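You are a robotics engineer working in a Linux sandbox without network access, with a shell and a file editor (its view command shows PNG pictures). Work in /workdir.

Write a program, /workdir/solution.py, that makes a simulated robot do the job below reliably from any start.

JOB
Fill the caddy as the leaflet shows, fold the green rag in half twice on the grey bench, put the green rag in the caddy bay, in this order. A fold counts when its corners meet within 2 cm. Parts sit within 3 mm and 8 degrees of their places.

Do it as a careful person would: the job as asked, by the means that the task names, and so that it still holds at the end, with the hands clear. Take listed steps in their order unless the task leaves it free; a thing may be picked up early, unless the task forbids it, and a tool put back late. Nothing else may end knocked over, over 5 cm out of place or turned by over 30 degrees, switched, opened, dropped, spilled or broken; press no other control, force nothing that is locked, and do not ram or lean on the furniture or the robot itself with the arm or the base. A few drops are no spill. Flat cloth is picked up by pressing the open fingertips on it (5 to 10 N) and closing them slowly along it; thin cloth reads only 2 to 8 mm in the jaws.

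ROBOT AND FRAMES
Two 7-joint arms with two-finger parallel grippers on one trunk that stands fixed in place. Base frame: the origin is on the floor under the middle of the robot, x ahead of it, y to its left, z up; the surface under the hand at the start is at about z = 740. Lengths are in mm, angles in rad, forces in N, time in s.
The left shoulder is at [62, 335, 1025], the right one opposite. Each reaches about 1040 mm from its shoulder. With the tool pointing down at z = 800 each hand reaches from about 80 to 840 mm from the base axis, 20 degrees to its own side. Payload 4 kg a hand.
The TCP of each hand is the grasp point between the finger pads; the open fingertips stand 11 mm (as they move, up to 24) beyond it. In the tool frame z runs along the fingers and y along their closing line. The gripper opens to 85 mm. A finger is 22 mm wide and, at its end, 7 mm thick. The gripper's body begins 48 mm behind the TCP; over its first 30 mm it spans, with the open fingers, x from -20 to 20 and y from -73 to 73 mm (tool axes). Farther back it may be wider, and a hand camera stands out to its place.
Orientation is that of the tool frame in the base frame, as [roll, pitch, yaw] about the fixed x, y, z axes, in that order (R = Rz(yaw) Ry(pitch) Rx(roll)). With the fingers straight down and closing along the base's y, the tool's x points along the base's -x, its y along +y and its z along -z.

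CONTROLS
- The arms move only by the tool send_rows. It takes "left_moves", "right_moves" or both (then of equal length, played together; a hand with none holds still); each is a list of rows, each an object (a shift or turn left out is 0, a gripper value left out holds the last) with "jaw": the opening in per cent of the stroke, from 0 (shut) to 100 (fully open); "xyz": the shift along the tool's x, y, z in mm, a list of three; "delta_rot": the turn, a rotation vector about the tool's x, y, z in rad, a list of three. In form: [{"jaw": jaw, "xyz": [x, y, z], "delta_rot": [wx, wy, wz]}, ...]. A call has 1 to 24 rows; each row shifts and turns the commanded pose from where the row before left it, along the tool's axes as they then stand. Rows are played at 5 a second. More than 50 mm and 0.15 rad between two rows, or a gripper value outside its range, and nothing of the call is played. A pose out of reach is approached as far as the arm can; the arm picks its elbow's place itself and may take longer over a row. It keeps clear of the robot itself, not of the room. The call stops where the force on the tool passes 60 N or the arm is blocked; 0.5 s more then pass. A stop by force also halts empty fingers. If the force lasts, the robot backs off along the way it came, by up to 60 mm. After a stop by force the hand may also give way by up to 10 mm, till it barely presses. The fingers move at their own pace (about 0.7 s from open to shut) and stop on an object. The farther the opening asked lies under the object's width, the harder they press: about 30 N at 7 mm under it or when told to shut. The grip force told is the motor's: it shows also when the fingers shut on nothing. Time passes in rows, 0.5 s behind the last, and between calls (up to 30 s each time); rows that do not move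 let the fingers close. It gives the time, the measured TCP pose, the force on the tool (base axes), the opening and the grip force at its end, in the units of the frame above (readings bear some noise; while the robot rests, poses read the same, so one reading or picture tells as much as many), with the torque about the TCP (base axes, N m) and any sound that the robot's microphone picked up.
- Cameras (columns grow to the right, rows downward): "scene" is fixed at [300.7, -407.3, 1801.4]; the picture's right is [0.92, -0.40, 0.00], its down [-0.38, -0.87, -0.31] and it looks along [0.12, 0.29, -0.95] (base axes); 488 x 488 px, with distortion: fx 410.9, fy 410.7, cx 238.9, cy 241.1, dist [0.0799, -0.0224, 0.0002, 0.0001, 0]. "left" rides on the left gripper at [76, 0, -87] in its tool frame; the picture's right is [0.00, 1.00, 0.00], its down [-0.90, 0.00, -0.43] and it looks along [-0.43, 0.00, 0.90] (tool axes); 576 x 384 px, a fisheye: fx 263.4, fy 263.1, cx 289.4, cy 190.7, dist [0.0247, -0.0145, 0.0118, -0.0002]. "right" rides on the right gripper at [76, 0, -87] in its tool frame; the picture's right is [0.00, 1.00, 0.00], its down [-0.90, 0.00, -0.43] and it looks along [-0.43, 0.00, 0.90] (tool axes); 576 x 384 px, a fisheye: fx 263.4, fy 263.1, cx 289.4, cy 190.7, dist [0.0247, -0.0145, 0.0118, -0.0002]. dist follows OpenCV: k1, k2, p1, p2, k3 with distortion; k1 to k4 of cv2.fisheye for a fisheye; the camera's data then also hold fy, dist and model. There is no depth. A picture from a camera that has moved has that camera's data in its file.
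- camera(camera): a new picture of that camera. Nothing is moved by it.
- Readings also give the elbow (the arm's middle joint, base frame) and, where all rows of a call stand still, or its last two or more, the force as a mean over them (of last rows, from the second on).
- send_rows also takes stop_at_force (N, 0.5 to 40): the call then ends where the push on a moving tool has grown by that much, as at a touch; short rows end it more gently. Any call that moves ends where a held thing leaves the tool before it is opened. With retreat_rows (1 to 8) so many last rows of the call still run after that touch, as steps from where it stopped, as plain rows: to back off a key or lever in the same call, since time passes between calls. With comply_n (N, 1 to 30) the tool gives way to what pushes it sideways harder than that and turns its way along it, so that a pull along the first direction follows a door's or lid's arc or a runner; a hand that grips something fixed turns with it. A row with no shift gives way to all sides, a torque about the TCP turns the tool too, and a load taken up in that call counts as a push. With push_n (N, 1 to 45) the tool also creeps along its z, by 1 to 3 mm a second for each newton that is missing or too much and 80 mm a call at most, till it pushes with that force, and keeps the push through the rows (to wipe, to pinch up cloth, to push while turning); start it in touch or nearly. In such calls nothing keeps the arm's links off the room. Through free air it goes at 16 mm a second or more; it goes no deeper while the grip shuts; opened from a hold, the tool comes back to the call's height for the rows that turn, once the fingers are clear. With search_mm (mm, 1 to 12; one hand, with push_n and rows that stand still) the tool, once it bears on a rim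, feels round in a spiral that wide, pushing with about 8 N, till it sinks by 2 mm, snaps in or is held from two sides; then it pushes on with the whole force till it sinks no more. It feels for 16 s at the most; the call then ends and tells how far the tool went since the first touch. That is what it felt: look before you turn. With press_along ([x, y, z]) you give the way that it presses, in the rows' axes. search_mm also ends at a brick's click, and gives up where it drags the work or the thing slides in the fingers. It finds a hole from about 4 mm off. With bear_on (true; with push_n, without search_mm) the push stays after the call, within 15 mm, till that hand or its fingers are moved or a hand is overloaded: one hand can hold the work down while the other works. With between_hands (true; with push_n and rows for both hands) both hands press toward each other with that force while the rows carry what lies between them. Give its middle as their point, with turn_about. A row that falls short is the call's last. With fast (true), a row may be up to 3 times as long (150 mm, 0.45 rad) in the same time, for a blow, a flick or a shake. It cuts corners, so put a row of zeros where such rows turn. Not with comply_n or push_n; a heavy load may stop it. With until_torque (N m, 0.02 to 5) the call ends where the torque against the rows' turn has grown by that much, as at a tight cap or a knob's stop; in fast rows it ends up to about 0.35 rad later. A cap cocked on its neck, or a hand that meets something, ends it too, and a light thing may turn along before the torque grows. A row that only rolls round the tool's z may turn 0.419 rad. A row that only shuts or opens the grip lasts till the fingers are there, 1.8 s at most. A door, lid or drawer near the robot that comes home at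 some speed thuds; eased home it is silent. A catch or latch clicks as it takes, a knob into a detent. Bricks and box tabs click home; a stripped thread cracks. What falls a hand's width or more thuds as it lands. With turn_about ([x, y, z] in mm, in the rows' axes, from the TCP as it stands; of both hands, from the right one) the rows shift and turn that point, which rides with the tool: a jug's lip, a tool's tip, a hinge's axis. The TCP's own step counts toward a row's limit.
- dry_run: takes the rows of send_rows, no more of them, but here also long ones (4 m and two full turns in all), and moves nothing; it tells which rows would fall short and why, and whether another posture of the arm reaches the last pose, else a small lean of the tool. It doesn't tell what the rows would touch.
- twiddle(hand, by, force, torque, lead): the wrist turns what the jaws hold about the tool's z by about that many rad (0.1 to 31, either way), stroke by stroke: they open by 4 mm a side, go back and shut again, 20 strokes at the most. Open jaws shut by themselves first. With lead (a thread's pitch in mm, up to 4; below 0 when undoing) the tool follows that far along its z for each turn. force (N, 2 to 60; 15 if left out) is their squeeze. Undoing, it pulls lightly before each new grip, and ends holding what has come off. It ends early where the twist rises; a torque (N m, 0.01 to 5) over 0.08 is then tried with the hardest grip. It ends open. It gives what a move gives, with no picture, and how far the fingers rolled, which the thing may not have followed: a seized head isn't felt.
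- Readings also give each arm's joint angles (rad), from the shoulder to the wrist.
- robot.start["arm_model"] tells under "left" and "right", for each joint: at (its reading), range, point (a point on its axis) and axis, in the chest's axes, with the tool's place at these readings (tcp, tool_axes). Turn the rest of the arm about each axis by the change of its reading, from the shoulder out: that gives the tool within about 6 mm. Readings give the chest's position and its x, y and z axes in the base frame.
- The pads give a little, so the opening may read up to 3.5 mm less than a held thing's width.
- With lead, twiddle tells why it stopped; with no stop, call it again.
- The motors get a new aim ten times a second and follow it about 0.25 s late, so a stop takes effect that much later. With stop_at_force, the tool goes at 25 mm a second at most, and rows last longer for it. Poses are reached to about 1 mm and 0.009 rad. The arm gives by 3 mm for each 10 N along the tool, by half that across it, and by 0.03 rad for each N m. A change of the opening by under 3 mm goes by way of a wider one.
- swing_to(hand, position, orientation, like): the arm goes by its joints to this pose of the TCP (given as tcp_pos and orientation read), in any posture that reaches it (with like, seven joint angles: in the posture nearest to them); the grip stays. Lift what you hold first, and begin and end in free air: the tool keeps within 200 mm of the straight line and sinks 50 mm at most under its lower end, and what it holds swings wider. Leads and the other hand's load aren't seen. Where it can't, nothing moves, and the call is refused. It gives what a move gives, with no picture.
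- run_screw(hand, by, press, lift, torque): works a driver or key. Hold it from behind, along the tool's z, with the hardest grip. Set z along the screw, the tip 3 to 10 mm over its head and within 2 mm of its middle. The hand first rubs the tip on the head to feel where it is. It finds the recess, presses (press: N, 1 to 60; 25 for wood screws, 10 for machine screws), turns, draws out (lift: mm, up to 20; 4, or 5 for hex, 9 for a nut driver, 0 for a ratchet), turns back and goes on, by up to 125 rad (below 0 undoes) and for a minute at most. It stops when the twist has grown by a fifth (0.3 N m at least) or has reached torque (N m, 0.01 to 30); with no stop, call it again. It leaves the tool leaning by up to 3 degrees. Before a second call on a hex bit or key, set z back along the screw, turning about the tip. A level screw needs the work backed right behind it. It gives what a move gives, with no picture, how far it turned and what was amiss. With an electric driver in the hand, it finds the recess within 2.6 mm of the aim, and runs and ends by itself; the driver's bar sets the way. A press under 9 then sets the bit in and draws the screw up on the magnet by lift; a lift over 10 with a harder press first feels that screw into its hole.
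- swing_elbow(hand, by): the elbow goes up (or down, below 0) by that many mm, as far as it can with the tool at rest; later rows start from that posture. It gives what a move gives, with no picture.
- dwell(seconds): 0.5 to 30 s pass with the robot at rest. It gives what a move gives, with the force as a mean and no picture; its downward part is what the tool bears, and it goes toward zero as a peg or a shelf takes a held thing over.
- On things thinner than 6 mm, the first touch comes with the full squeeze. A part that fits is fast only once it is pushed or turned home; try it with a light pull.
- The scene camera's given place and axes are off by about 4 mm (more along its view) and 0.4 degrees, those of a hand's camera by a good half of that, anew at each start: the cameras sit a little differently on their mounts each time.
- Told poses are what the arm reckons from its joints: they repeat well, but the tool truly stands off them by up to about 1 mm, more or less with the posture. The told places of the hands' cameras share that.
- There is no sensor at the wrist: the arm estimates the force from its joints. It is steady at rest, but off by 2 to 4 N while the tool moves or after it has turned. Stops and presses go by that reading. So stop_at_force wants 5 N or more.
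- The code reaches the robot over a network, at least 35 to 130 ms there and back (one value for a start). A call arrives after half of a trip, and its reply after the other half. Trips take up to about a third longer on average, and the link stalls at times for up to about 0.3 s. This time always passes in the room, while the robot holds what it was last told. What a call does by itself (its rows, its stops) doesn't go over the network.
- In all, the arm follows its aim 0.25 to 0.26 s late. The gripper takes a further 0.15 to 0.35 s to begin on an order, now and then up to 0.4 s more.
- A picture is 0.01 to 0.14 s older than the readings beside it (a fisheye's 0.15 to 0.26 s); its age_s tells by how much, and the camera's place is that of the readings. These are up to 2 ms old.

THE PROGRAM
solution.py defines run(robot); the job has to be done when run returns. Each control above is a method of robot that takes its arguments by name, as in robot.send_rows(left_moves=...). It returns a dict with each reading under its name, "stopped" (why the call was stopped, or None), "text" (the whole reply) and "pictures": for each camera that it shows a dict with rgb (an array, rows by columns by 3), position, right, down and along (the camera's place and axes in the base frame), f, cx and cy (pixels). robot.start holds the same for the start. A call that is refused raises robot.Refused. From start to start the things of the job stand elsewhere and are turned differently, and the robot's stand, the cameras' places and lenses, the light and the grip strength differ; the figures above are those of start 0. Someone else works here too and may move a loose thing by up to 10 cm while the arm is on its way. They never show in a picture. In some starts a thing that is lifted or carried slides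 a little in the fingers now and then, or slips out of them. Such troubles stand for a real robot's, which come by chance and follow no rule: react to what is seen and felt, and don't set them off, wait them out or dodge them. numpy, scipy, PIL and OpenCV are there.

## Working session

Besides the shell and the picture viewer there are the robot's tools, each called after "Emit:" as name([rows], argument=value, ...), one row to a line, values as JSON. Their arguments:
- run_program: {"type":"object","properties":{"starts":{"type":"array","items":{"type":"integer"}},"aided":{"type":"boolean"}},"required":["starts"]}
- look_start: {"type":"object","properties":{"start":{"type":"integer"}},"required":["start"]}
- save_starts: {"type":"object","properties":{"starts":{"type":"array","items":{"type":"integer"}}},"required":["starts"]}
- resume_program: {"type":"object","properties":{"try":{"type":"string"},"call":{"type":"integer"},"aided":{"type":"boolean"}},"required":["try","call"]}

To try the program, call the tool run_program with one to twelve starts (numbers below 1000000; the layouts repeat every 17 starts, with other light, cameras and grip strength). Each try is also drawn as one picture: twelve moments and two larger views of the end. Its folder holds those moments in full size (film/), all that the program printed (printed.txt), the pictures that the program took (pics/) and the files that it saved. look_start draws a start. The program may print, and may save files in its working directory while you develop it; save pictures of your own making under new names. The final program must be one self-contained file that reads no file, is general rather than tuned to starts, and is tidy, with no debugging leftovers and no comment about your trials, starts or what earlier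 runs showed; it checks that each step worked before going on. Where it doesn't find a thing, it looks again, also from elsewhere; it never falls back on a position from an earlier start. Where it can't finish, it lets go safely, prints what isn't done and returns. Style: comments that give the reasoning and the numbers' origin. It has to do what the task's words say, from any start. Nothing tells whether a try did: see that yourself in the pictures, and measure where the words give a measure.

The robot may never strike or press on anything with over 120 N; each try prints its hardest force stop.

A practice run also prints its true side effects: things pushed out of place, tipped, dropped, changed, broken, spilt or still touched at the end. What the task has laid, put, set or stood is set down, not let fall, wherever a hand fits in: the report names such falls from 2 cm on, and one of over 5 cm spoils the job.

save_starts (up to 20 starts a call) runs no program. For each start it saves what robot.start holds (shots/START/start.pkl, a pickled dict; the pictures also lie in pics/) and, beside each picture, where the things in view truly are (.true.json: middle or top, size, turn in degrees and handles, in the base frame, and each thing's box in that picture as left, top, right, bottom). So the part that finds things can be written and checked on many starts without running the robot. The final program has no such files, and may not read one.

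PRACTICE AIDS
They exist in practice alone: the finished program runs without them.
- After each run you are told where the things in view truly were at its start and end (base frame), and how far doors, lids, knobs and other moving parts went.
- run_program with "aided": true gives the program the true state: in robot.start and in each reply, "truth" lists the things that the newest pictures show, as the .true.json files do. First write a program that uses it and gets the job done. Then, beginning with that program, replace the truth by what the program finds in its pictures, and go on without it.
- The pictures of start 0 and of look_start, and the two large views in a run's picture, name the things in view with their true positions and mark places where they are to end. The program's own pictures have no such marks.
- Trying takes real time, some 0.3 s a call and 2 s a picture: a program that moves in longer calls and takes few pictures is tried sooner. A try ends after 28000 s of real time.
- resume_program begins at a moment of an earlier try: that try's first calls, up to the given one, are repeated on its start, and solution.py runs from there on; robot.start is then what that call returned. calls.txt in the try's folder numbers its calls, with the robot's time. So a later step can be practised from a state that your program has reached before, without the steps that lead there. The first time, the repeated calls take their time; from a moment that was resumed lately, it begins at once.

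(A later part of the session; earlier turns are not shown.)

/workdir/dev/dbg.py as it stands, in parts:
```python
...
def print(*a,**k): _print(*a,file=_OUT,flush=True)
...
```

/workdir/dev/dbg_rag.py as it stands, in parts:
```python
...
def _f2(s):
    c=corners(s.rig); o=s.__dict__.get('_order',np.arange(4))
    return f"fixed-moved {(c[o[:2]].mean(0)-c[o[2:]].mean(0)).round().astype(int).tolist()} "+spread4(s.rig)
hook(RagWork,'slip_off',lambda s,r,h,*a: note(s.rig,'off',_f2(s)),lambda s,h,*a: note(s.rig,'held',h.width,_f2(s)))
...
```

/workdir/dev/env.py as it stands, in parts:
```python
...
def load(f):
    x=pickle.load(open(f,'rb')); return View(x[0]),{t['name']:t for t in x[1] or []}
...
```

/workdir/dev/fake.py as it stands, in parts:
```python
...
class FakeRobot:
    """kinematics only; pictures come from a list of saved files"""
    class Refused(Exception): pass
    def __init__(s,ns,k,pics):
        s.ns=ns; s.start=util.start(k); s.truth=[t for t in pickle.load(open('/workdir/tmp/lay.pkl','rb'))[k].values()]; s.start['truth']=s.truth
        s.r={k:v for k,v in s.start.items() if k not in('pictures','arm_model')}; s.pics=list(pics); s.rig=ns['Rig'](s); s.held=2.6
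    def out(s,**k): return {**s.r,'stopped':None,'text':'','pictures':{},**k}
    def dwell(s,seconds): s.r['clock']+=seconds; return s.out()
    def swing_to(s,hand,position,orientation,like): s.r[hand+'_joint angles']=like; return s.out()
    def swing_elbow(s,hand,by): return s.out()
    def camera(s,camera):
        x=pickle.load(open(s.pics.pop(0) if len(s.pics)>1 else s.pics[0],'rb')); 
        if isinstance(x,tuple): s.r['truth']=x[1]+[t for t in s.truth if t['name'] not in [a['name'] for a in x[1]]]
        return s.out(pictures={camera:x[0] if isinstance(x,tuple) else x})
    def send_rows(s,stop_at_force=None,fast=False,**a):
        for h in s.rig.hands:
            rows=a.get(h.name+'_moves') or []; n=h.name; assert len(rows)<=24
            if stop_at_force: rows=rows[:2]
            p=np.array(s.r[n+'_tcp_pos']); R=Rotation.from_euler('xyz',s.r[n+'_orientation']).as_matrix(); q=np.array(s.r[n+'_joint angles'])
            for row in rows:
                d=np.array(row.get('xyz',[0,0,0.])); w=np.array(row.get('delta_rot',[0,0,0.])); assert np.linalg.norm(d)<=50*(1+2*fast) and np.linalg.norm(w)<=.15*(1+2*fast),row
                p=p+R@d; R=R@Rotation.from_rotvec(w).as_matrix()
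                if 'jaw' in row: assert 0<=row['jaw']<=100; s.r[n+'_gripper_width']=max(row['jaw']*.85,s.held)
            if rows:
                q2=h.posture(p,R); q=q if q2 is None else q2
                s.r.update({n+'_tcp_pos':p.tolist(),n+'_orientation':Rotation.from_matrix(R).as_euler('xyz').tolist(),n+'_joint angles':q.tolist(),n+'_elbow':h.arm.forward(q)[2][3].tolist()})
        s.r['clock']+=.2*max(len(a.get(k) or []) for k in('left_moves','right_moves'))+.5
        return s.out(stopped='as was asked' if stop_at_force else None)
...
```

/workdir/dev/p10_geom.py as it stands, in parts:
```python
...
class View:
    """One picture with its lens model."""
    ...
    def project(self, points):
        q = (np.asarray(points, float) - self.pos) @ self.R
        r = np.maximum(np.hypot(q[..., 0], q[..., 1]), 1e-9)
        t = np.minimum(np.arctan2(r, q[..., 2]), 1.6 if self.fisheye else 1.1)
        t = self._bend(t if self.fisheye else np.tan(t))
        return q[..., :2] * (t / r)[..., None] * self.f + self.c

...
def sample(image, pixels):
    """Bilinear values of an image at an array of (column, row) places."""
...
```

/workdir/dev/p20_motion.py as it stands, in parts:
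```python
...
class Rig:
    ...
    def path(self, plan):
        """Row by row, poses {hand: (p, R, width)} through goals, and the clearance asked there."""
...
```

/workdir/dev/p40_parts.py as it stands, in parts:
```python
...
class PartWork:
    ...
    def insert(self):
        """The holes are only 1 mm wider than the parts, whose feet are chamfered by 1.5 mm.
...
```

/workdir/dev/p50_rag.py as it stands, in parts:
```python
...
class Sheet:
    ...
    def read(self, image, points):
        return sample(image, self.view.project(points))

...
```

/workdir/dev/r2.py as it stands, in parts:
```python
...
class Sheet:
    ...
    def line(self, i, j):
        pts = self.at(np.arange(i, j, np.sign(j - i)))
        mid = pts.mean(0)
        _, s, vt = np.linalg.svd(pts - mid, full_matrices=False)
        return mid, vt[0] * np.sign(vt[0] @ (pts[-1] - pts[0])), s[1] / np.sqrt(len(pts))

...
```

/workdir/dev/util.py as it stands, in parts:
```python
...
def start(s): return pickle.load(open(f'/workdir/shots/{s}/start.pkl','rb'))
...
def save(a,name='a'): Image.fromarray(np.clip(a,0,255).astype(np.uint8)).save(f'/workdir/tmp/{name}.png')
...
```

View /workdir/start0/pics/000_scene.png

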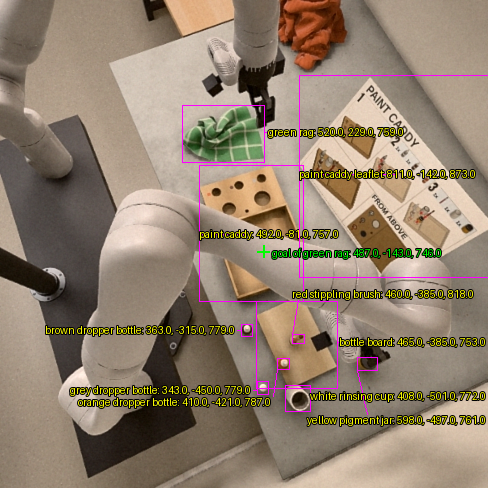

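```bash
cd /workdir/dev; cat env.py data.py; python3 - <<'E'
import json,numpy as np,cv2
exec(open('p10_geom.py').read())
j=json.load(open('/workdir/start0/pics/000_scene.json')); print(j)
E
cat /workdir/tmp/geo.py; cat /workdir/tmp/rb.py; cat /workdir/tmp/seq2.py
```

```text
import sys; sys.path.insert(0,'/workdir/dev')
from util import *
import contextlib, time
for _f in sorted(glob.glob('/workdir/dev/p[2-9]?_*.py')): exec(compile(open(_f).read(),_f,'exec'))
np.set_printoptions(precision=1,suppress=True,linewidth=220)
def load(f):
    x=pickle.load(open(f,'rb')); return View(x[0]),{t['name']:t for t in x[1] or []}
class Fake:
    class Refused(Exception): pass
    def __init__(s,k=0): s.start=start(k)
from env import *
import re
NAMES=['grey dropper bottle','brown dropper bottle','orange dropper bottle','red stippling brush','white rinsing cup','yellow pigment jar']
STARTS=list(range(17,34))
def rundir(s): return glob.glob(f'/workdir/runs/03[89]_start{s}')[0]
CAL=pickle.load(open('/workdir/tmp/cal.pkl','rb'))
def survey(s,calibrated=True):
    d=rundir(s); out={}
    for l in open(d+'/out.txt'):
        m=re.match(r'\[(\d+) v(\d+) t=\d+\] (.*)',l.strip())
        if not m or m.group(3).startswith(('SKIP','swing')): continue
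        f=glob.glob(f'{d}/v{int(m.group(2)):03d}_*.pkl')[0]; x=pickle.load(open(f,'rb')); cal=CAL[s]; m6=(cal[3:9] if f[-5]=='r' else cal[9:])/[1,1,1,300,300,300] if f[-5]!='s' and calibrated else np.zeros(6); v=View(x[0],m6); v.pic=x[0]
        Rt=v.told[1]@np.array([[0,1,0],[-.902,0,-.431],[-.431,0,.902]]); b=gripper_balls(60 if m.group(3) in('edge','rag') else 85); b[:,:3]=v.told[0]+(b[:,:3]-[76,0,-87])@Rt.T; v.hide(b)
        out.setdefault(m.group(3),[]).append(v)
    return out,pickle.load(open(d+'/truth.pkl','rb'))
{'position': [300.7, -407.3, 1801.4], 'right': [0.9177, -0.3972, 0.0], 'down': [-0.3773, -0.8716, -0.3129], 'along': [0.1243, 0.2872, -0.9498], 'f': 410.9, 'cx': 238.9, 'cy': 241.1, 'fy': 410.7, 'dist': [0.0799, -0.0224, 0.0002, 0.0001, 0], 'model': 'radial', 'age_s': 0.049}
import sys,os; sys.path.insert(0,'/workdir/dev')
import fake, numpy as np, glob
os.chdir('/workdir/tmp/fk'); ns={}
exec(compile(open('/workdir/solution.py').read(),'/workdir/solution.py','exec'),ns)
g=globals(); g.update({k:v for k,v in ns.items() if k not in('print',)})
ns['Sheet']=lambda *a: None
for k in map(int,sys.argv[1].split(',')):
    rb=fake.FakeRobot(ns,k,glob.glob('/workdir/runs/051_start10/v008*')); rig=Rig(rb); site=true_site(rig,k); w=RagWork(rig,site); L,R=rig.hands; out=[]
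    for h in rig.hands: site.go_home(h)
    def step(name,f):
        try: r=f(); out.append(name+('' if r is None or r is True else f'={r}'))
        except Trouble as e: out.append(f'{name}!!{str(e)[-28:]}'); site.retreat()
    step('see',lambda: w.see(w.near+155,w.mid,510))
    fw=w.draw_out([[(L,np.array([w.near+150,w.mid,740]),heading(0.5))]]); first,way=fw; w.let_go(L)
    step('look',lambda: w.look_down(L,*(first+170*way)[:2],480))
    step('draw',lambda: bool(w.draw_out([[(L,first+52*way,-way)]])))
    step('lookR',lambda: w.look_down(R,*(first+130*way)[:2],380,0.6))
    step('R',lambda: w.take([[(R,first+105*way+45*np.cross(way,UP),way)]]))
    step('tri',lambda: w.lay_out()); w.let_go(R)
    step('lookR',lambda: w.look_down(R,w.near+110,R.tip[1]+50,340,0.6))
    for dy in (60,143,220):
        tip=L.tip*[1,1,0]+[-225,-dy,740]; edge=unit((L.tip-tip)*[1,1,0]); place=tip+22*edge+30*np.cross(edge,UP); ok=''
        for lean in (0,.3):
            for t in (0,.4,-.4):
                try: h=w.holds([(R,place,heading(angle_of(edge)+t),toward(edge,lean))]); w.approach(h); ok+='1'
                except Blocked: ok+='0'
        out.append(ok)
    tip=L.tip*[1,1,0]+[-225,-143,740]; edge=unit((L.tip-tip)*[1,1,0]); place=tip+22*edge+30*np.cross(edge,UP)
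    step('apex',lambda: w.take([(R,place,heading(angle_of(edge)+t),toward(edge,lean))] for lean in (0,.3) for t in (0,.4,-.4)))
    step('lay',lambda: w.lay_out()); w.let_go(L,R); w.see(w.near+155,w.mid,510)
    step('mid',lambda: w.take(w.across(np.array([w.near+160,w.mid+128,740]),np.array([w.near+160,w.mid-128,740]))))
    step('f1',lambda: w.fold_once()); step('half',lambda: w.see(site.front+140,w.high-100,300,room=600))
    x=max(site.front+60,275)-24+148-62
    step('over',lambda: w.take_overhang(np.array([x,w.high+25,740]),LEFT))
    gl=w.rolled(np.array([x,w.high+36,850]),LEFT,0,L.side); out.append(f'lean {gl.R[0,2]:.2f}')
    print(k,*out,flush=True)
import sys,glob,re
for d in sorted(glob.glob(f'/workdir/runs/{sys.argv[1]}_start*'),key=lambda s:int(s.split('start')[1])):
    out=[]
    for l in open(d+'/out.txt'):
        l=l.rstrip(); m=re.match(r'\[(\d+) v(\d+) t=(\d+)\] (.*)',l)
        if not m: out.append('{'+l.strip()[:90]+'}'); continue
        n,v,t,s=m.groups()
        if s.startswith('layout'): continue
        if s.startswith('pinch'): s=re.sub(r' w| c',' ',s[6:]).replace('6.5 ','').replace('L ','L').replace('R ','R'); out.append(s+';')
        elif s.startswith('laid'): p=s.split(); out.append(f'{p[0]} {p[2]} {p[4]} |')
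        elif s.startswith(('held','off','QUARTER','STOWED','stroked','unstroked')) and len(sys.argv)<3: out.append(s.split()[0]+' '+re.search(r'max (\d+)',s)[1]+(' '+s[s.index('centre'):s.index(' None')] if 'centre' in s else ''))
        else: out.append(f'<{t}s v{v} {s[:110]}>'.replace(', ',','))
    print(d.split('/')[-1],' '.join(out))
import sys; sys.path.insert(0,'/workdir/dev')
from env import *
# seq2.py cols size r run:k,k ... rectified views (radius r) with true corners
cols,size,r=int(sys.argv[1]),int(sys.argv[2]),int(sys.argv[3]); ims=[]
for a in sys.argv[4:]:
    run,_,ks=a.partition(':'); fs=sorted(glob.glob(f'/workdir/runs/{run}/v*.pkl'))
    for f in ([fs[int(k)-(int(k)>0)] for k in ks.split(',')] if ks else fs):
        pic,tr,rd=pickle.load(open(f,'rb')); v=View(pic,rd['mount']); t={x['name']:x for x in tr}.get('green rag')
        if not t: continue
        c=np.array(t['centre']); c[2]=748; st=np.linspace(-r,r,size)
        im=plane(v,c,-LEFT,-AHEAD,st,st).copy()
        for i,p in enumerate(t['own_corners']):
            q=v.on_plane(v.project(np.array(p)),c[2])-c; cv2.circle(im,(int((r-q[1])/r*size/2),int((r-q[0])/r*size/2)),2,[(255,0,0),(0,0,255),(255,0,255),(0,0,0)][i],-1)
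        ims.append(label(im,run[:3]+run[9:]+' '+os.path.basename(f)[2:4]))
save(grid(ims,min(len(ims),cols)))
```

```bash
cd /workdir/dev; cat util.py fake.py; cat > /workdir/tmp/plat.py <<'E'
import sys; sys.path.insert(0,'/workdir/dev')
from env import *
ims=[]
for k in (0,4,3):
    s=start(k); v=View(s['pictures']['scene'])
    xs=np.arange(-300,500,2.); ys=np.arange(-700,700,2.)
    P=np.dstack([*np.meshgrid(xs[::-1],ys[::-1],indexing='ij'),np.full((len(xs),len(ys)),740.)])
    im=sample(v.rgb,v.project(P)).copy()
    for x in range(-200,500,100): cv2.line(im,(0,(498-x)//2),(699,(498-x)//2),(255,0,0),1); cv2.putText(im,str(x),(0,(498-x)//2),0,0.4,(255,255,0))
    for y in range(-600,700,200): cv2.line(im,((698-y)//2,0),((698-y)//2,399),(255,0,0),1); cv2.putText(im,str(y),((698-y)//2,395),0,0.4,(255,255,0))
    ims.append(im)
save(np.vstack(ims))
E
python3 /workdir/tmp/plat.py
```

```text
import sys,json,pickle,glob,os
sys.path.insert(0,'/workdir/dev')
from p10_geom import *
from PIL import Image
def loadpic(path):
    path=path.replace('.png','').replace('.json','')
    d=json.load(open(path+'.json')); d['rgb']=np.array(Image.open(path+'.png').convert('RGB')); return d
def start(s): return pickle.load(open(f'/workdir/shots/{s}/start.pkl','rb'))
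def truth(s):
    th={}
    for c in ['scene','left','right']:
        for t in json.load(open(f'/workdir/shots/{s}/pics/000_{c}.true.json'))['things']: th[t['name']]=t
    return th
def save(a,name='a'): Image.fromarray(np.clip(a,0,255).astype(np.uint8)).save(f'/workdir/tmp/{name}.png')
def grid(ims,cols):
    H=max(a.shape[0] for a in ims);W=max(a.shape[1] for a in ims)
    M=np.zeros(((len(ims)+cols-1)//cols*H,cols*W,3),np.uint8)
    for i,a in enumerate(ims):
        if a.ndim==2: a=np.dstack([a]*3)
        M[i//cols*H:i//cols*H+a.shape[0],i%cols*W:i%cols*W+a.shape[1]]=np.clip(a,0,255)
    return M
def label(a,t,pos=(3,12),col=(255,255,0)):
    cv2.putText(a,str(t),pos,0,0.45,(0,0,0),3);cv2.putText(a,str(t),pos,0,0.45,col,1); return a
def plane(v,o,ex,ey,xs,ys):
    X,Y=np.meshgrid(xs,ys); P=np.asarray(o)+X[...,None]*np.asarray(ex)+Y[...,None]*np.asarray(ey)
    return sample(v.rgb,v.project(P))
import sys,os,pickle,glob,numpy as np
sys.path.insert(0,'/workdir/dev'); import util
from scipy.spatial.transform import Rotation
class FakeRobot:
    """kinematics only; pictures come from a list of saved files"""
    class Refused(Exception): pass
    def __init__(s,ns,k,pics):
        s.ns=ns; s.start=util.start(k); s.truth=[t for t in pickle.load(open('/workdir/tmp/lay.pkl','rb'))[k].values()]; s.start['truth']=s.truth
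        s.r={k:v for k,v in s.start.items() if k not in('pictures','arm_model')}; s.pics=list(pics); s.rig=ns['Rig'](s); s.held=2.6
    def out(s,**k): return {**s.r,'stopped':None,'text':'','pictures':{},**k}
    def dwell(s,seconds): s.r['clock']+=seconds; return s.out()
    def swing_to(s,hand,position,orientation,like): s.r[hand+'_joint angles']=like; return s.out()
    def swing_elbow(s,hand,by): return s.out()
    def camera(s,camera):
        x=pickle.load(open(s.pics.pop(0) if len(s.pics)>1 else s.pics[0],'rb')); 
        if isinstance(x,tuple): s.r['truth']=x[1]+[t for t in s.truth if t['name'] not in [a['name'] for a in x[1]]]
        return s.out(pictures={camera:x[0] if isinstance(x,tuple) else x})
    def send_rows(s,stop_at_force=None,fast=False,**a):
        for h in s.rig.hands:
            rows=a.get(h.name+'_moves') or []; n=h.name; assert len(rows)<=24
            if stop_at_force: rows=rows[:2]
            p=np.array(s.r[n+'_tcp_pos']); R=Rotation.from_euler('xyz',s.r[n+'_orientation']).as_matrix(); q=np.array(s.r[n+'_joint angles'])
            for row in rows:
                d=np.array(row.get('xyz',[0,0,0.])); w=np.array(row.get('delta_rot',[0,0,0.])); assert np.linalg.norm(d)<=50*(1+2*fast) and np.linalg.norm(w)<=.15*(1+2*fast),row
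                p=p+R@d; R=R@Rotation.from_rotvec(w).as_matrix()
                if 'jaw' in row: assert 0<=row['jaw']<=100; s.r[n+'_gripper_width']=max(row['jaw']*.85,s.held)
            if rows:
                q2=h.posture(p,R); q=q if q2 is None else q2
                s.r.update({n+'_tcp_pos':p.tolist(),n+'_orientation':Rotation.from_matrix(R).as_euler('xyz').tolist(),n+'_joint angles':q.tolist(),n+'_elbow':h.arm.forward(q)[2][3].tolist()})
        s.r['clock']+=.2*max(len(a.get(k) or []) for k in('left_moves','right_moves'))+.5
        return s.out(stopped='as was asked' if stop_at_force else None)
def go(k,pics):
    os.makedirs('/workdir/tmp/fk',exist_ok=True); os.chdir('/workdir/tmp/fk'); ns={}
    exec(compile(open('/workdir/solution.py').read(),'/workdir/solution.py','exec'),ns)
    ns['run'](FakeRobot(ns,k,[glob.glob('/workdir/runs/'+p+'*')[0] for p in pics])); print(open('out.txt').read())
if __name__=='__main__': go(int(sys.argv[1]),sys.argv[2:])
```

View /workdir/tmp/a.png

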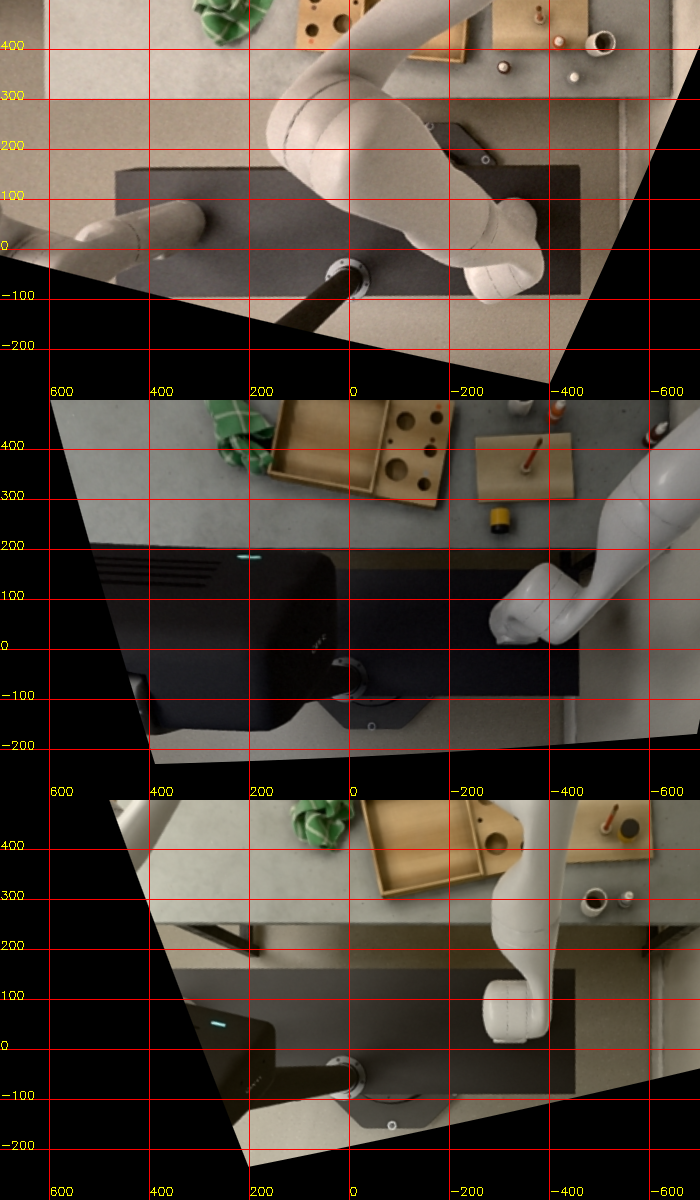

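```bash
cd /workdir; for r in 051 052 053 054; do for d in runs/${r}_start*; do echo -n "$(basename $d): "; grep -E "FOLD1|HALF|OVER|held|off |QUARTER|BAY|STOWED|END|Again|again|stroked" $d/out.txt | sed -E 's/^\[[0-9]+ (v[0-9]+) t=[0-9]+\] /\1 /; s/ x \[.*//; s/fixed-moved //; s/, /,/g' | cut -c1-95 | tr '\n' '|'; echo; done; done | grep -E "FOLD1" | cut -c1-1100
```

```text
051_start0: v6 FOLD1 line at [142.1,142.3] z [9,4,1,1]|
051_start10: v8 FOLD1 line at [141.7,142.5] z [8,5,5,3]|v9 HALF top-bottom [[-9,-5],[-7,-6]] z [-13,-1,8,1] [295.4 143.    0.9]|v10 held 2.9 moved-fixed [-1,4,-20] max 10|v10 off moved-fixed [2,6,-8] max 12|v11 QUARTER [154.8 146.2   0.9] moved-fixed [2,6,-8] max 12|v11 held 4.4 moved-fixed [-1,0,8] max 11|v11 off moved-fixed [0,0,6] max 11|v11 STOWED max 11|v12 END max 11|
051_start11: v8 FOLD1 line at [144.3,145.2] z [11,3,1,8]|v9 HALF top-bottom [[0,4],[-19,2]] z [1,-15,-13,14] [291.4 151.7   0.9]|v10 held 2.4 moved-fixed [-6,-6,-20] max 19|v10 off moved-fixed [-4,-3,-4] max 18|v11 QUARTER [153.8 151.9   0.9] moved-fixed [-4,-3,-4] max 18|
051_start12: v9 FOLD1 line at [145.6,147.9] z [9,6,1,1]|v10 HALF top-bottom [[-11,0],[-8,5]] z [-11,1,2,-1] [289.8 143.6   0.9]|v11 held 2.5 moved-fixed [-2,8,-22] max 13|v11 off moved-fixed [2,10,-2] max 16|v12 QUARTER [155.1 143.8   0.9] moved-fixed [2,10,-2] max 16|
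051_start14: v8 FOLD1 line at [144.2,144.5] z [1,3,4,3]|v9 HALF top-bottom [[-4,-2],[-41,5]] z [10,4,1,-3] [304.8 145.4   0.9]|v10 held 2.8 moved-fixed [-20,-6,-37] max 50|v10 off moved-fixed [-4,14,-13] max 17|v11 QUARTER [154.  152.    0.9] moved-fixed [-4,14,-13] max 17|v11 held 3.2 moved-fixed [0,28,-22] max 57|
051_start7: v9 FOLD1 line at [127.4,144.4] z [1,3,1,1]|v10 HALF top-bottom [[-15,6],[-6,8]] z [1,-15,-9,1] [286.1 144.    0.9]|v11 held 2.7 moved-fixed [4,-18,-36] max 33|v11 off moved-fixed [7,-7,-14] max 14|v12 QUARTER [151.  145.6   0.9] moved-fixed [7,-7,-14] max 14|
052_start1: v8 FOLD1 line at [87.2,132.0] z [1,1,15,1]|v9 HALF top-bottom [[-25,12],[-10,5]] z [-9,9,1,-7] [297.9 141.6   0.9]|v10 held 2.8 moved-fixed [-5,24,-12] max 37|v10 off moved-fixed [0,24,-2] max 39|v11 QUARTER [159.2 145.3   0.9] moved-fixed [0,24,-2] max 39|v11 BAY 145 -0.3 -1.6 -0.0 2.4 [[-53,-58,-61,-65],[-17,-19,5,-29],[-170,-131,-130,-127]]|v11 STOWED max 206|v12 END max 206|
052_start10: v5 FOLD1 line at [-103.6,139.6] z [1,3,1,1]|v6 FOLD1 line at [-103.5,139.6] z [1,3,1,1]|
052_start5: v8 FOLD1 line at [147.7,147.8] z [1,1,1,1]|v9 HALF top-bottom [[-8,-1],[-14,8]] z [-9,1,1,-7] [297.8 142.2   0.9]|v10 held 2.4 moved-fixed [-6,12,-17] max 19|v10 off moved-fixed [-2,11,-2] max 19|v11 QUARTER [152.  148.6   0.9] moved-fixed [-2,11,-2] max 19|v11 BAY 133 -0.2 -1.6 -0.0 4.1 [[-71,-63,-69,-55],[-4,12,16,-5],[-138,-140,-130,-132]]|v11 STOWED max 13|v12 END max 13|
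053_start0: v6 FOLD1 1.6 [126,104,-31,-53]|v7 HALF top-bottom [[2,3],[15,8]] z [-18,1,2,-8] [289.8 143.2   0.9]|v8 held 2.9 [6,-6,-24] max 18|v8 off [7,0,-6] max 15|v9 QUARTER [145.2 142.6   0.9] [144,144,144,145] [7,0,-6] max 15|v9 BAY 122 12.3|v9 STOWED max 160|trying again: the rag is not all in the bay|trying again: the hand finds no place to take the rag|trying again: the hand finds no place to take the rag|trying again: the hand finds no place to take the rag|trying again: the hand finds no place to take the rag|trying again: the hand finds no place to take the rag|trying again: the hand finds no place to take the rag|trying again: the hand finds no place to take the rag|trying again: the hand finds no place to take the rag|trying again: the hand finds no place to take the rag|trying again: the hand finds no place to take the rag|trying again: the hand finds no place to take the rag|
053_start1: v12 FOLD1 1.6 [128,125,-39,-54]|v13 HALF top-bottom [[5,22],[-36,11]] z [1,6,-24,-15] [299.6 146.2   0.9]|v14 held 2.4 [18,-96,-2] max 178|v14 off [24,-107,15] max 182|trying again: the folded rag measures 153 by 145 mm|
053_start11: v12 FOLD1 1.7 [143,126,-30,-56]|v13 HALF top-bottom [[-19,-6],[5,-9]] z [2,1,4,-11] [301.1 149.7   0.9]|v14 held 2.4 [-10,3,-10] max 21|v14 off [-10,2,-3] max 20|v15 QUARTER [152.1 149.5   0.9] [155,146,157,154] [-10,2,-3] max 20|v15 BAY 136 3.2|v15 STOWED max 31|v16 QUARTER [158.  145.2   0.9] [154,163,155,154] [7,-5,-4] max 31|v16 END max 31|
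053_start13: v14 FOLD1 1.6 [124,108,-51,-53]|v15 HALF top-bottom [[9,-4],[5,-8]] z [14,11,-9,10] [296.7 144.4   0.9]|v16 held 2.3 [12,-1,-14] max 24|v16 off [10,0,-5] max 23|v17 QUARTER [147.1 144.8   0.9] [149,151,144,142] [10,0,-5] max 23|v17 BAY 138 4.8|v17 STOWED max 14|v18 QUARTER [148.3 145.    0.9] [154,149,150,151] [2,-2,-12] max 14|v18 END max 14|
053_start5: v6 FOLD1 1.6 [124,111,-49,-53]|v7 HALF top-bottom [[20,-25],[14,11]] z [-33,-13,4,1] [292.3 148.    0.9]|v8 held 2.0 [1,-77,-9] max 144|v8 off [-23,-55,4] max 144|trying again: the folded rag measures 168 by 151 mm|
053_start6: v9 FOLD1 1.6 [129,90,-26,-33]|trying again: the first fold came out 289 by 162 mm|
053_start7: v6 FOLD1 1.6 [126,125,-53,-54]|trying again: the first fold came out 271 by 144 mm|  !117 STOP stopped in row 23 (left hand): the held thing left the tool; the commanded pose is |trying again: stopped in row 23 (left hand): the held thing left the tool; the commanded pose i|
054_start10:   !29 STOP stopped in row 24 (left hand): the held thing left the tool; the commanded pose is n|trying again: stopped in row 24 (left hand): the held thing left the tool; the commanded pose i|v6 FOLD1 1.5 [126,124,-23,-34]|v7 HALF top-bottom [[-27,0],[-15,1]] z [-8,3,1,-15] [287.7 156.    0.9] [154,149,149]|v7 OVER jut 38 2.9|v8 held 2.9 [-2,-10,-33] max 26|v8 off [-4,-3,-2] max 26|v9 unstroked max 26|v10 stroked max 26|v11 QUARTER [158.8 144.3   0.9] [152,154,141,142] [-4,-3,-2] max 26|v11 OVER jut 15 4.4|v11 BAY 130 3.2|v12 unstroked max 22|v13 stroked max 27|v13 STOWED max 27|v14 QUARTER [151.4 143.5   0.9] [142,152,146,148] [-1,11,-4] max 27|v14 END max 27|trying again: the rag is not in view|trying again: the rag is not in view|  !229 STOP stopped in row 2 (left hand): the held thing left the tool; the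 commanded pose is n|v22 FOLD1 1.5 [124,117,-18,-121]|v23 HALF top-bottom [[1,14],[-41,9]] z [2,7,1,3] [297.4 151.1   0.9] [141,147,154]|v23 OVER jut 3 2.5|v24 held 2.1 [3,-98,4] max 221|v24 off [4,-96,12] max 222|v25 unstroked max 222|v26 stroked max 222|trying again:
054_start12:   !27 STOP stopped in row 2 (left hand): the held thing left the tool; the commanded pose is no|v8 FOLD1 1.6 [145,141,-33,-46]|trying again: the first fold came out 304 by 162 mm|v15 FOLD1 1.6 [144,122,-35,-74]|trying again: the first fold came out 299 by 161 mm|
054_start13:   !57 STOP stopped in row 2 (left hand): the held thing left the tool; the commanded pose is no|v7 FOLD1 1.6 [140,133,-28,-48]|v8 HALF top-bottom [[-2,19],[-27,13]] z [1,3,-17,1] [303.1 148.8   0.9] [139,145,148]|v8 OVER jut 30 2.3|v9 held 2.3 [10,2,-18] max 27|v9 off [9,6,-3] max 35|v10 unstroked max 35|v11 stroked max 35|trying again: the folded rag measures 158 by 153 mm|trying again: the way is blocked by the other arm|
054_start14: v10 FOLD1 1.6 [144,140,-36,-36]|trying again: the first fold came out 303 by 163 mm|
054_start3: v8 FOLD1 1.6 [146,142,-35,-35]|v9 HALF top-bottom [[-33,7],[-32,7]] z [3,11,3,10] [292.8 159.    1. ] [162,161,164]|v9 OVER jut 25 2.4|v10 held 2.4 [10,0,-6] max 38|v10 off [6,-1,-2] max 34|v11 unstroked max 34|v12 stroked max 44|trying again: the folded rag measures 175 by 145 mm|v19 FOLD1 1.6 [142,137,-36,-51]|trying again: the first fold came out 296 by 165 mm|
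054_start6: v11 FOLD1 1.6 [145,143,-19,-32]|trying again: the first fold came out 298 by 161 mm|
054_start7: v13 FOLD1 1.5 [142,141,-32,-41]|v14 HALF top-bottom [[0,5],[1,8]] z [1,1,4,4] [290.5 143.9   1. ] [141,141,143]|v14 OVER jut 24 2.7|v15 held 2.4 [-16,0,-18] max 31|v15 off [-17,4,-8] max 31|v16 unstroked max 31|v17 stroked max 32|v18 QUARTER [150.3 137.9   0.9] [153,148,136,145] [-18,3,-8] max 32|v18 OVER jut -7 3.5|v18 BAY 136 3.2|v19 unstroked max 54|v20 stroked max 54|v20 STOWED max 54|trying again: the folded rag measures 163 by 144 mm|
054_start8:   !91 STOP stopped in row 2 (left hand): the held thing left the tool; the commanded pose is no|v6 FOLD1 1.5 [130,124,-51,-53]|v7 HALF top-bottom [[32,-35],[-2,-4]] z [1,1,1,22] [292.4 147.1   0.9] [140,150,150]|v7 OVER jut 27 2.4|v8 held 2.4 [16,-16,-10] max 68|v8 off [14,-16,-6] max 67|v9 unstroked max 67|v10 stroked max 68|v11 QUARTER [149.9 145.4   0.9] [147,148,147,147] [10,-16,-1] max 68|v11 OVER jut 6 3.5|v11 BAY 136 3.1|v12 unstroked max 45|v13 stroked max 53|v13 STOWED max 53|v14 QUARTER [152.1 145.6   0.9] [151,150,149,152] [14,-2,-2] max 53|v14 END max 53|  !157 STOP stopped in row 2 (right hand): the held thing left the tool; the commanded pose is |  !167 STOP stopped in row 7 (right hand): the held thing left the tool; the commanded pose is |trying again: the rag slipped|
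```

```bash
cd /workdir; python3 tmp/rb.py 054 | cut -c1-900; sed -n '/def recover/,/spreading/p' dev/p50_rag.py | head -8; diff dev/old/p50_rag_v4.py dev/p50_rag.py | grep -n -A14 "def fold_once\|lay_out(RAG" | head -60
```

```text
054_start0 <21s v1 OPEN> L4.4 1@47; L5.5 2@22; <94s v4 OPEN> L2.9 2@38; R2.9 0@42; laid 371 0.46 | L2.5 1@34; laid 193 0.69 | <200s v7 OPEN> L2.1 3@35; R2.1 1@35; laid 368 0.44 | L3.2 2@14; L2.1 2@92; laid 267 0.56 | L2.5 3@36 R2.5 0@85; laid 136 0.67 | <365s v11 OPEN> L2.5 0@42; R2.5 2@37; laid 374 0.42 | L3.6 1@24; L2.9 3@85; L3.6 1@87; laid 140 0.3 | <503s v14 OPEN> L3.2 2@29; R3.2 0@45; laid 333 0.44 | L2.5 3@27; laid 244 0.58 | <600s v16 TIME>
054_start1 <21s v1 OPEN> L15.2 1@40; L2.8 2@32; R3.2 0@34; laid 377 0.36 | L4.8 1@2; L2.4 1@91; laid 242 0.46 | <170s v5 OPEN> L3.6 0@41; L2.8 2@33; R3.6 0@48; laid 367 0.33 | L11.6 3@22; L3.6 1@71; L3.2 1@45; laid 141 0.28 | <351s v9 OPEN> L3.6 1@58; L3.2 0@51; R6.8 2@42; laid 362 0.25 | L11.6 3@24; L4.8 3@87; <493s v13 OPEN> L1.6 3@28; {!220 STOP stopped in row 17 (left hand): the held thing left the tool; the commanded pose } {trying again: stopped in row 17 (left hand): the held thing left the tool; the commanded p} <526s v14 OPEN> L4.0 1@71; {!245 STOP stopped in row 3 (left hand): the held thing left the tool; the commanded pose i} L2.4 0@35; R2.8 2@41; laid 319 0.34 | L3.6 1@33; L3.6 3@86; L5.2 3@35; laid 125 0.24 | <676s v17 TIME>
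054_start3 <24s v1 OPEN> L5.2 2@38; L2.4 2@36; R2.8 0@53; laid 309 0.4 | L2.4 3@18; laid 224 0.7 | L2.4 2@27 R2.4 3@23; laid 237 0.79 | L2.4 1@21 R2.0 0@27; laid 250 0.8 | L2.4 2@24 R2.4 3@30; laid 257 0.83 | L2.4 2@42 R2.4 3@42; <296s v8 FOLD1 1.6 [146,142,-35,-35]> laid 251 0.53 | <320s v9 HALF top-bottom [[-33,7],[-32,7]] z [3,11,3,10] [292.8 159.    1. ] [162,161,164]> <330s v9 OVER jut 25 2.4> held 38 off 34 unstroked 34 stroked 44 {trying again: the folded rag measures 175 by 145 mm} <362s v14 OPEN> L6.8 3@29; L2.8 3@26; R2.4 2@34; laid 356 0.38 | L2.4 1@21; laid 213 0.75 | L2.4 0@27 R2.4 1@2; laid 254 0.8 | L2.4 0@44 R2.4 1@52; <558s v19 FOLD1 1.6 [142,137,-36,-51]> laid 244 0.52 | {trying again: the first fold came out 296 by 165 mm} <593s v20 TIME>
054_start5 <21s v1 OPEN> L3.7 2@27; L7.5 0@13; <99s v4 OPEN> L2.4 2@37; <134s v6 OPEN> L2.4 2@39; {!71 ['right hand out of reach, : row 3 (row 3: the arm would meet the other arm; short by } R0.0 0@243; {!77 ['right hand out of reach, : row 1 (row 1: the arm would meet the other arm; short by } 8 R0.0 0@232; {!83 ['right hand out of reach, : row 1 (row 1: the arm would meet the other arm; short by } 9.5 R0.0 0@228; {trying again: the fingers missed the cloth} <209s v8 OPEN> L2.4 0@45; R2.4 2@31; laid 218 0.35 | <294s v11 OPEN> L4.8 3@58; L2.7 0@17; <372s v14 OPEN> L3.1 0@55; <412s v16 OPEN> L4.4 0@34; L2.4 2@38; R2.4 0@47; laid 366 0.38 | L4.8 3@21; L4.1 1@57; L3.7 1@50; {trying again: the way is blocked by the other arm} <584s v19 TIME>
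054_start6 <23s v1 OPEN> L3.1 1@35; L3.1 0@4; R1.9 2@29; laid 249 0.3 | <133s v5 OPEN> L3.6 1@60; L1.9 3@34; R1.9 1@39; laid 329 0.46 | L2.4 2@36; laid 205 0.78 | L2.4 3@24 R2.4 0@26; laid 257 0.76 | L2.4 2@23 R2.4 1@28; laid 253 0.81 | L2.4 2@44 R2.4 1@21; <380s v11 FOLD1 1.6 [145,143,-19,-32]> laid 240 0.53 | {trying again: the first fold came out 298 by 161 mm} <421s v13 OPEN> L2.4 1@85; R2.4 2@19; laid 251 0.32 | L1.9 1@5; laid 202 0.38 | L3.6 1@31 R1.2 3@74; 8 R1.6 3@57; laid 184 0.37 | <585s v16 TIME>
054_start7 <21s v1 OPEN> L4.3 2@44; L7.6 2@24; R2.4 1@33; laid 346 0.35 | L2.7 2@24; L0.8 2@93; 8 L1.6 3@109; laid 255 0.43 | <196s v5 OPEN> L5.7 1@43; L2.4 3@35; R1.6 1@37; laid 360 0.41 | L7.6 0@22; L2.4 2@103; laid 270 0.58 | <367s v9 OPEN> L2.4 3@35; R11.6 1@35; laid 375 0.42 | L2.7 2@24; L2.7 2@108; L1.9 0@56; laid 204 0.79 | L2.4 3@31 R2.4 2@25; laid 253 0.82 | L1.9 3@38 R1.9 2@46; <571s v13 FOLD1 1.5 [142,141,-32,-41]> laid 267 0.48 | <596s v14 HALF top-bottom [[0,5],[1,8]] z [1,1,4,4] [290.5 143.9   1. ] [141,141,143]> <605s v14 OVER jut 24 2.7> held 31 off 31 unstroked 31 stroked 32 QUARTER 32 <633s v18 OVER jut -7 3.5> <636s v18 BAY 136 3.2> unstroked 54 stroked 54 STOWED 54 centre [-9.1  2.4  6. ] {trying again: the folded rag measures 163 by 144 mm} <670s v21 TIME>
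054_start8 <22s v1 OPEN> L2.4 2@10; L2.4 3@41; R2.1 1@37; laid 322 0.5 | L2.4 0@25; laid 223 0.69 | L2.4 3@28 R2.4 2@23; laid 256 0.8 | {!91 STOP stopped in row 2 (left hand): the held thing left the tool; the commanded pose is} L2.1 3@55 R2.1 2@62; <224s v6 FOLD1 1.5 [130,124,-51,-53]> laid 238 0.47 | <250s v7 HALF top-bottom [[32,-35],[-2,-4]] z [1,1,1,22] [292.4 147.1   0.9] [140,150,150]> <259s v7 OVER jut 27 2.4> held 68 off 67 unstroked 67 stroked 68 QUARTER 68 <288s v11 OVER jut 6 3.5> <291s v11 BAY 136 3.1> unstroked 45 stroked 53 STOWED 53 centre [-19.2   5.4   6. ] QUARTER 53 <314s v14 END max 53 x [-24,28,-14,10] y [-10,4,-5,12] z [9,13,7,15]> <327s v15 OPEN> L2.8 1@92; {!157 STOP stopped in row 2 (right hand): the held thing left the tool; the commanded pose } R0.0 3@57; 8 R4.5 3@53; {!167 STOP stopped in row 7 (right hand): the held thing left the tool; the commanded pose } 
054_start10 <19s v1 OPEN> L4.0 2@32; L1.5 3@37; {!29 STOP stopped in row 24 (left hand): the held thing left the tool; the commanded pose i} {trying again: stopped in row 24 (left hand): the held thing left the tool; the commanded p} <85s v3 OPEN> L1.5 3@47; R2.1 1@34; laid 384 0.43 | L2.5 0@23; laid 217 0.8 | L2.5 0@29 R2.5 1@40; <206s v6 FOLD1 1.5 [126,124,-23,-34]> laid 240 0.48 | <230s v7 HALF top-bottom [[-27,0],[-15,1]] z [-8,3,1,-15] [287.7 156.    0.9] [154,149,149]> <240s v7 OVER jut 38 2.9> held 26 off 26 unstroked 26 stroked 26 QUARTER 26 <268s v11 OVER jut 15 4.4> <271s v11 BAY 130 3.2> unstroked 22 stroked 27 STOWED 27 centre [-9.8 -9.1  7. ] QUARTER 27 <293s v14 END max 27 x [-7,-7,6,8] y [6,5,6,-17] z [11,9,7,12]> <307s v15 OPEN> L1.5 2@149; {trying again: the rag is not in view} <363s v17 OPEN> L3.2 2@66; {trying again: the rag is not in view} <412s v19 OPEN> L2.1 3@34; R
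054_start11 <25s v1 OPEN> L4.1 1@17; L0.0 3@55; 8 L1.5 3@43; <116s v4 OPEN> L3.6 0@11; R12.7 3@29; laid 262 0.21 | L2.8 0@8; L0.0 0@68; 8 L0.0 0@67; 9.5 L0.0 0@55; {trying again: the fingers missed the cloth} <252s v7 OPEN> L5.6 2@37; R2.4 3@34; laid 307 0.45 | L0.0 0@43; 8 L2.4 0@23; laid 223 0.35 | <378s v10 OPEN> L1.5 1@27; R2.4 3@51; laid 223 0.36 | L2.4 0@30; laid 252 0.31 | <482s v13 OPEN> L4.1 3@35; L0.0 0@32; 8 L1.5 1@43; R2.0 0@24; laid 292 0.42 | L1.5 0@42; laid 172 0.76 | <633s v16 TIME>
054_start12 <22s v1 OPEN> L4.0 2@19; {!27 STOP stopped in row 2 (left hand): the held thing left the tool; the commanded pose is} L0.0 3@46; 8 L3.5 0@36; R3.2 1@41; laid 282 0.25 | L1.5 3@24; laid 205 0.67 | L2.0 0@29 R2.5 3@12; laid 252 0.73 | L2.5 1@29 R2.5 2@21; laid 262 0.78 | L2.5 0@30 R2.5 3@17; laid 246 0.83 | L2.5 0@44 R2.0 3@51; <335s v8 FOLD1 1.6 [145,141,-33,-46]> laid 245 0.49 | {trying again: the first fold came out 304 by 162 mm} <375s v10 OPEN> L1.5 3@14; R1.5 1@28; laid 383 0.43 | L2.0 0@26; laid 213 0.6 | L2.5 3@29 R2.5 2@24; laid 233 0.68 | L2.5 0@30 R2.5 1@35; laid 187 0.79 | L2.0 0@44 R2.5 1@77; <583s v15 FOLD1 1.6 [144,122,-35,-74]> laid 261 0.51 | {trying again: the first fold came out 299 by 161 mm} <619s v16 TIME>
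054_start13 <20s v1 OPEN> L7.6 2@28; L2.1 1@33; R2.1 2@29; laid 296 0.58 | {!57 STOP stopped in row 2 (left hand): the held thing left the tool; the commanded pose is} L0.0 2@38; 8 L2.3 2@16; laid 235 0.81 | L2.3 3@22 R2.3 0@29; laid 262 0.81 | L2.3 2@23 R2.3 1@27; laid 261 0.81 | L2.1 2@36 R2.1 1@50; <258s v7 FOLD1 1.6 [140,133,-28,-48]> laid 246 0.48 | <283s v8 HALF top-bottom [[-2,19],[-27,13]] z [1,3,-17,1] [303.1 148.8   0.9] [139,145,148]> <293s v8 OVER jut 30 2.3> held 27 off 35 unstroked 35 stroked 35 {trying again: the folded rag measures 158 by 153 mm} <325s v13 OPEN> L3.2 2@46; R2.3 1@56; laid 245 0.36 | L10.3 3@32 R6.0 1@89; laid 114 0.22 | <446s v17 OPEN> L6.9 3@7; L3.2 1@23; R3.9 3@44; laid 248 0.25 | <556s v21 OPEN> L2.3 2@39; R2.8 0@50; laid 335 0.43 | L2.8 3@36; L3.7 1@88; {trying again: the way is blocked by the other arm} <681s v23 TIME>
054_start14 <19s v1 OPEN> L12.0 2@33; L1.2 3@43; 8 L2.0 3@43; R2.8 1@35; laid 321 0.51 | L2.0 2@22; laid 214 0.53 | <163s v5 OPEN> L3.6 1@26; L2.4 3@39; R2.0 1@39; laid 360 0.45 | L2.4 0@26; laid 237 0.71 | L2.4 3@24 R2.4 2@22; laid 268 0.82 | L2.4 3@41 R2.4 2@44; <355s v10 FOLD1 1.6 [144,140,-36,-36]> laid 249 0.52 | {trying again: the first fold came out 303 by 163 mm} <392s v12 OPEN> L0.0 2@97; 8 L2.4 2@84; R2.8 0@48; laid 222 0.31 | L2.0 3@45; laid 136 0.33 | <520s v15 OPEN> L2.4 2@38; R3.6 0@36; laid 187 0.33 | <589s v17 TIME>
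    def recover(self, trouble):
        """Set down whatever the hands hold, on the free part of the bench, and lift them clear."""
        print(f"trying again: {trouble}")
        left, right = self.left, self.right
        aloft = [hand for hand in (right, left) if 0.5 < hand.width < 15 and hand.tip[2] > BENCH + 40]
        if len(aloft) == 2:
            with contextlib.suppress(Trouble):
                self.abreast(max(norm(left.tip - right.tip) - 10, 88), (self.near + 230, 20, 150))
551:<     def fold_once(self, holds):
552-<         """Lift the flat cloth by its middle line: the halves hang side by side."""
553-<         self.take(*holds)
554:<         self.lay_out(RAG / 2 - self.PLEAT, self.site.front + 50, left_at=self.high + 5)
555-<         self.let_go(self.left, self.right, sweep=AHEAD)
556----
557:>     def fold_once(self):
558->         """Lift the flat cloth by its middle line: the halves hang side by side.
559-> 
560->         It is laid down towards the robot, so that the far half, which may still
561->         have had a flap, comes to lie on top and in view.
562->         """
563->         self.tries = 0
564:>         self.lay_out(RAG / 2 - self.PLEAT, max(self.site.front + 60, 275), -1,
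565->                      self.high + self.JUT - self.INSET)
566->         self.let_go(self.left, self.right, sweep=2 * UP - 40 * AHEAD, width=26)
567-510c584
568-<         sheet = self.see(self.site.front + 150, self.high - 100, 300, room=600)
569----
570->         sheet = self.see(self.site.front + 140, self.high - 100, 300, room=600)
571-512c586,587
572-<         if not (RAG - 20 < long < RAG + 10 and RAG / 2 - 16 < short < RAG / 2 + 11 and filled > 0.9):
573----
574->         e = axis * np.sign(axis[1])
575->         if not (RAG - 35 < long < RAG + 10 and RAG / 2 - 16 < short < RAG / 2 + 11 and filled > 0.87):
576-514c589,590
577-<         return sheet, middle, axis * np.sign(axis[1])
578----
```

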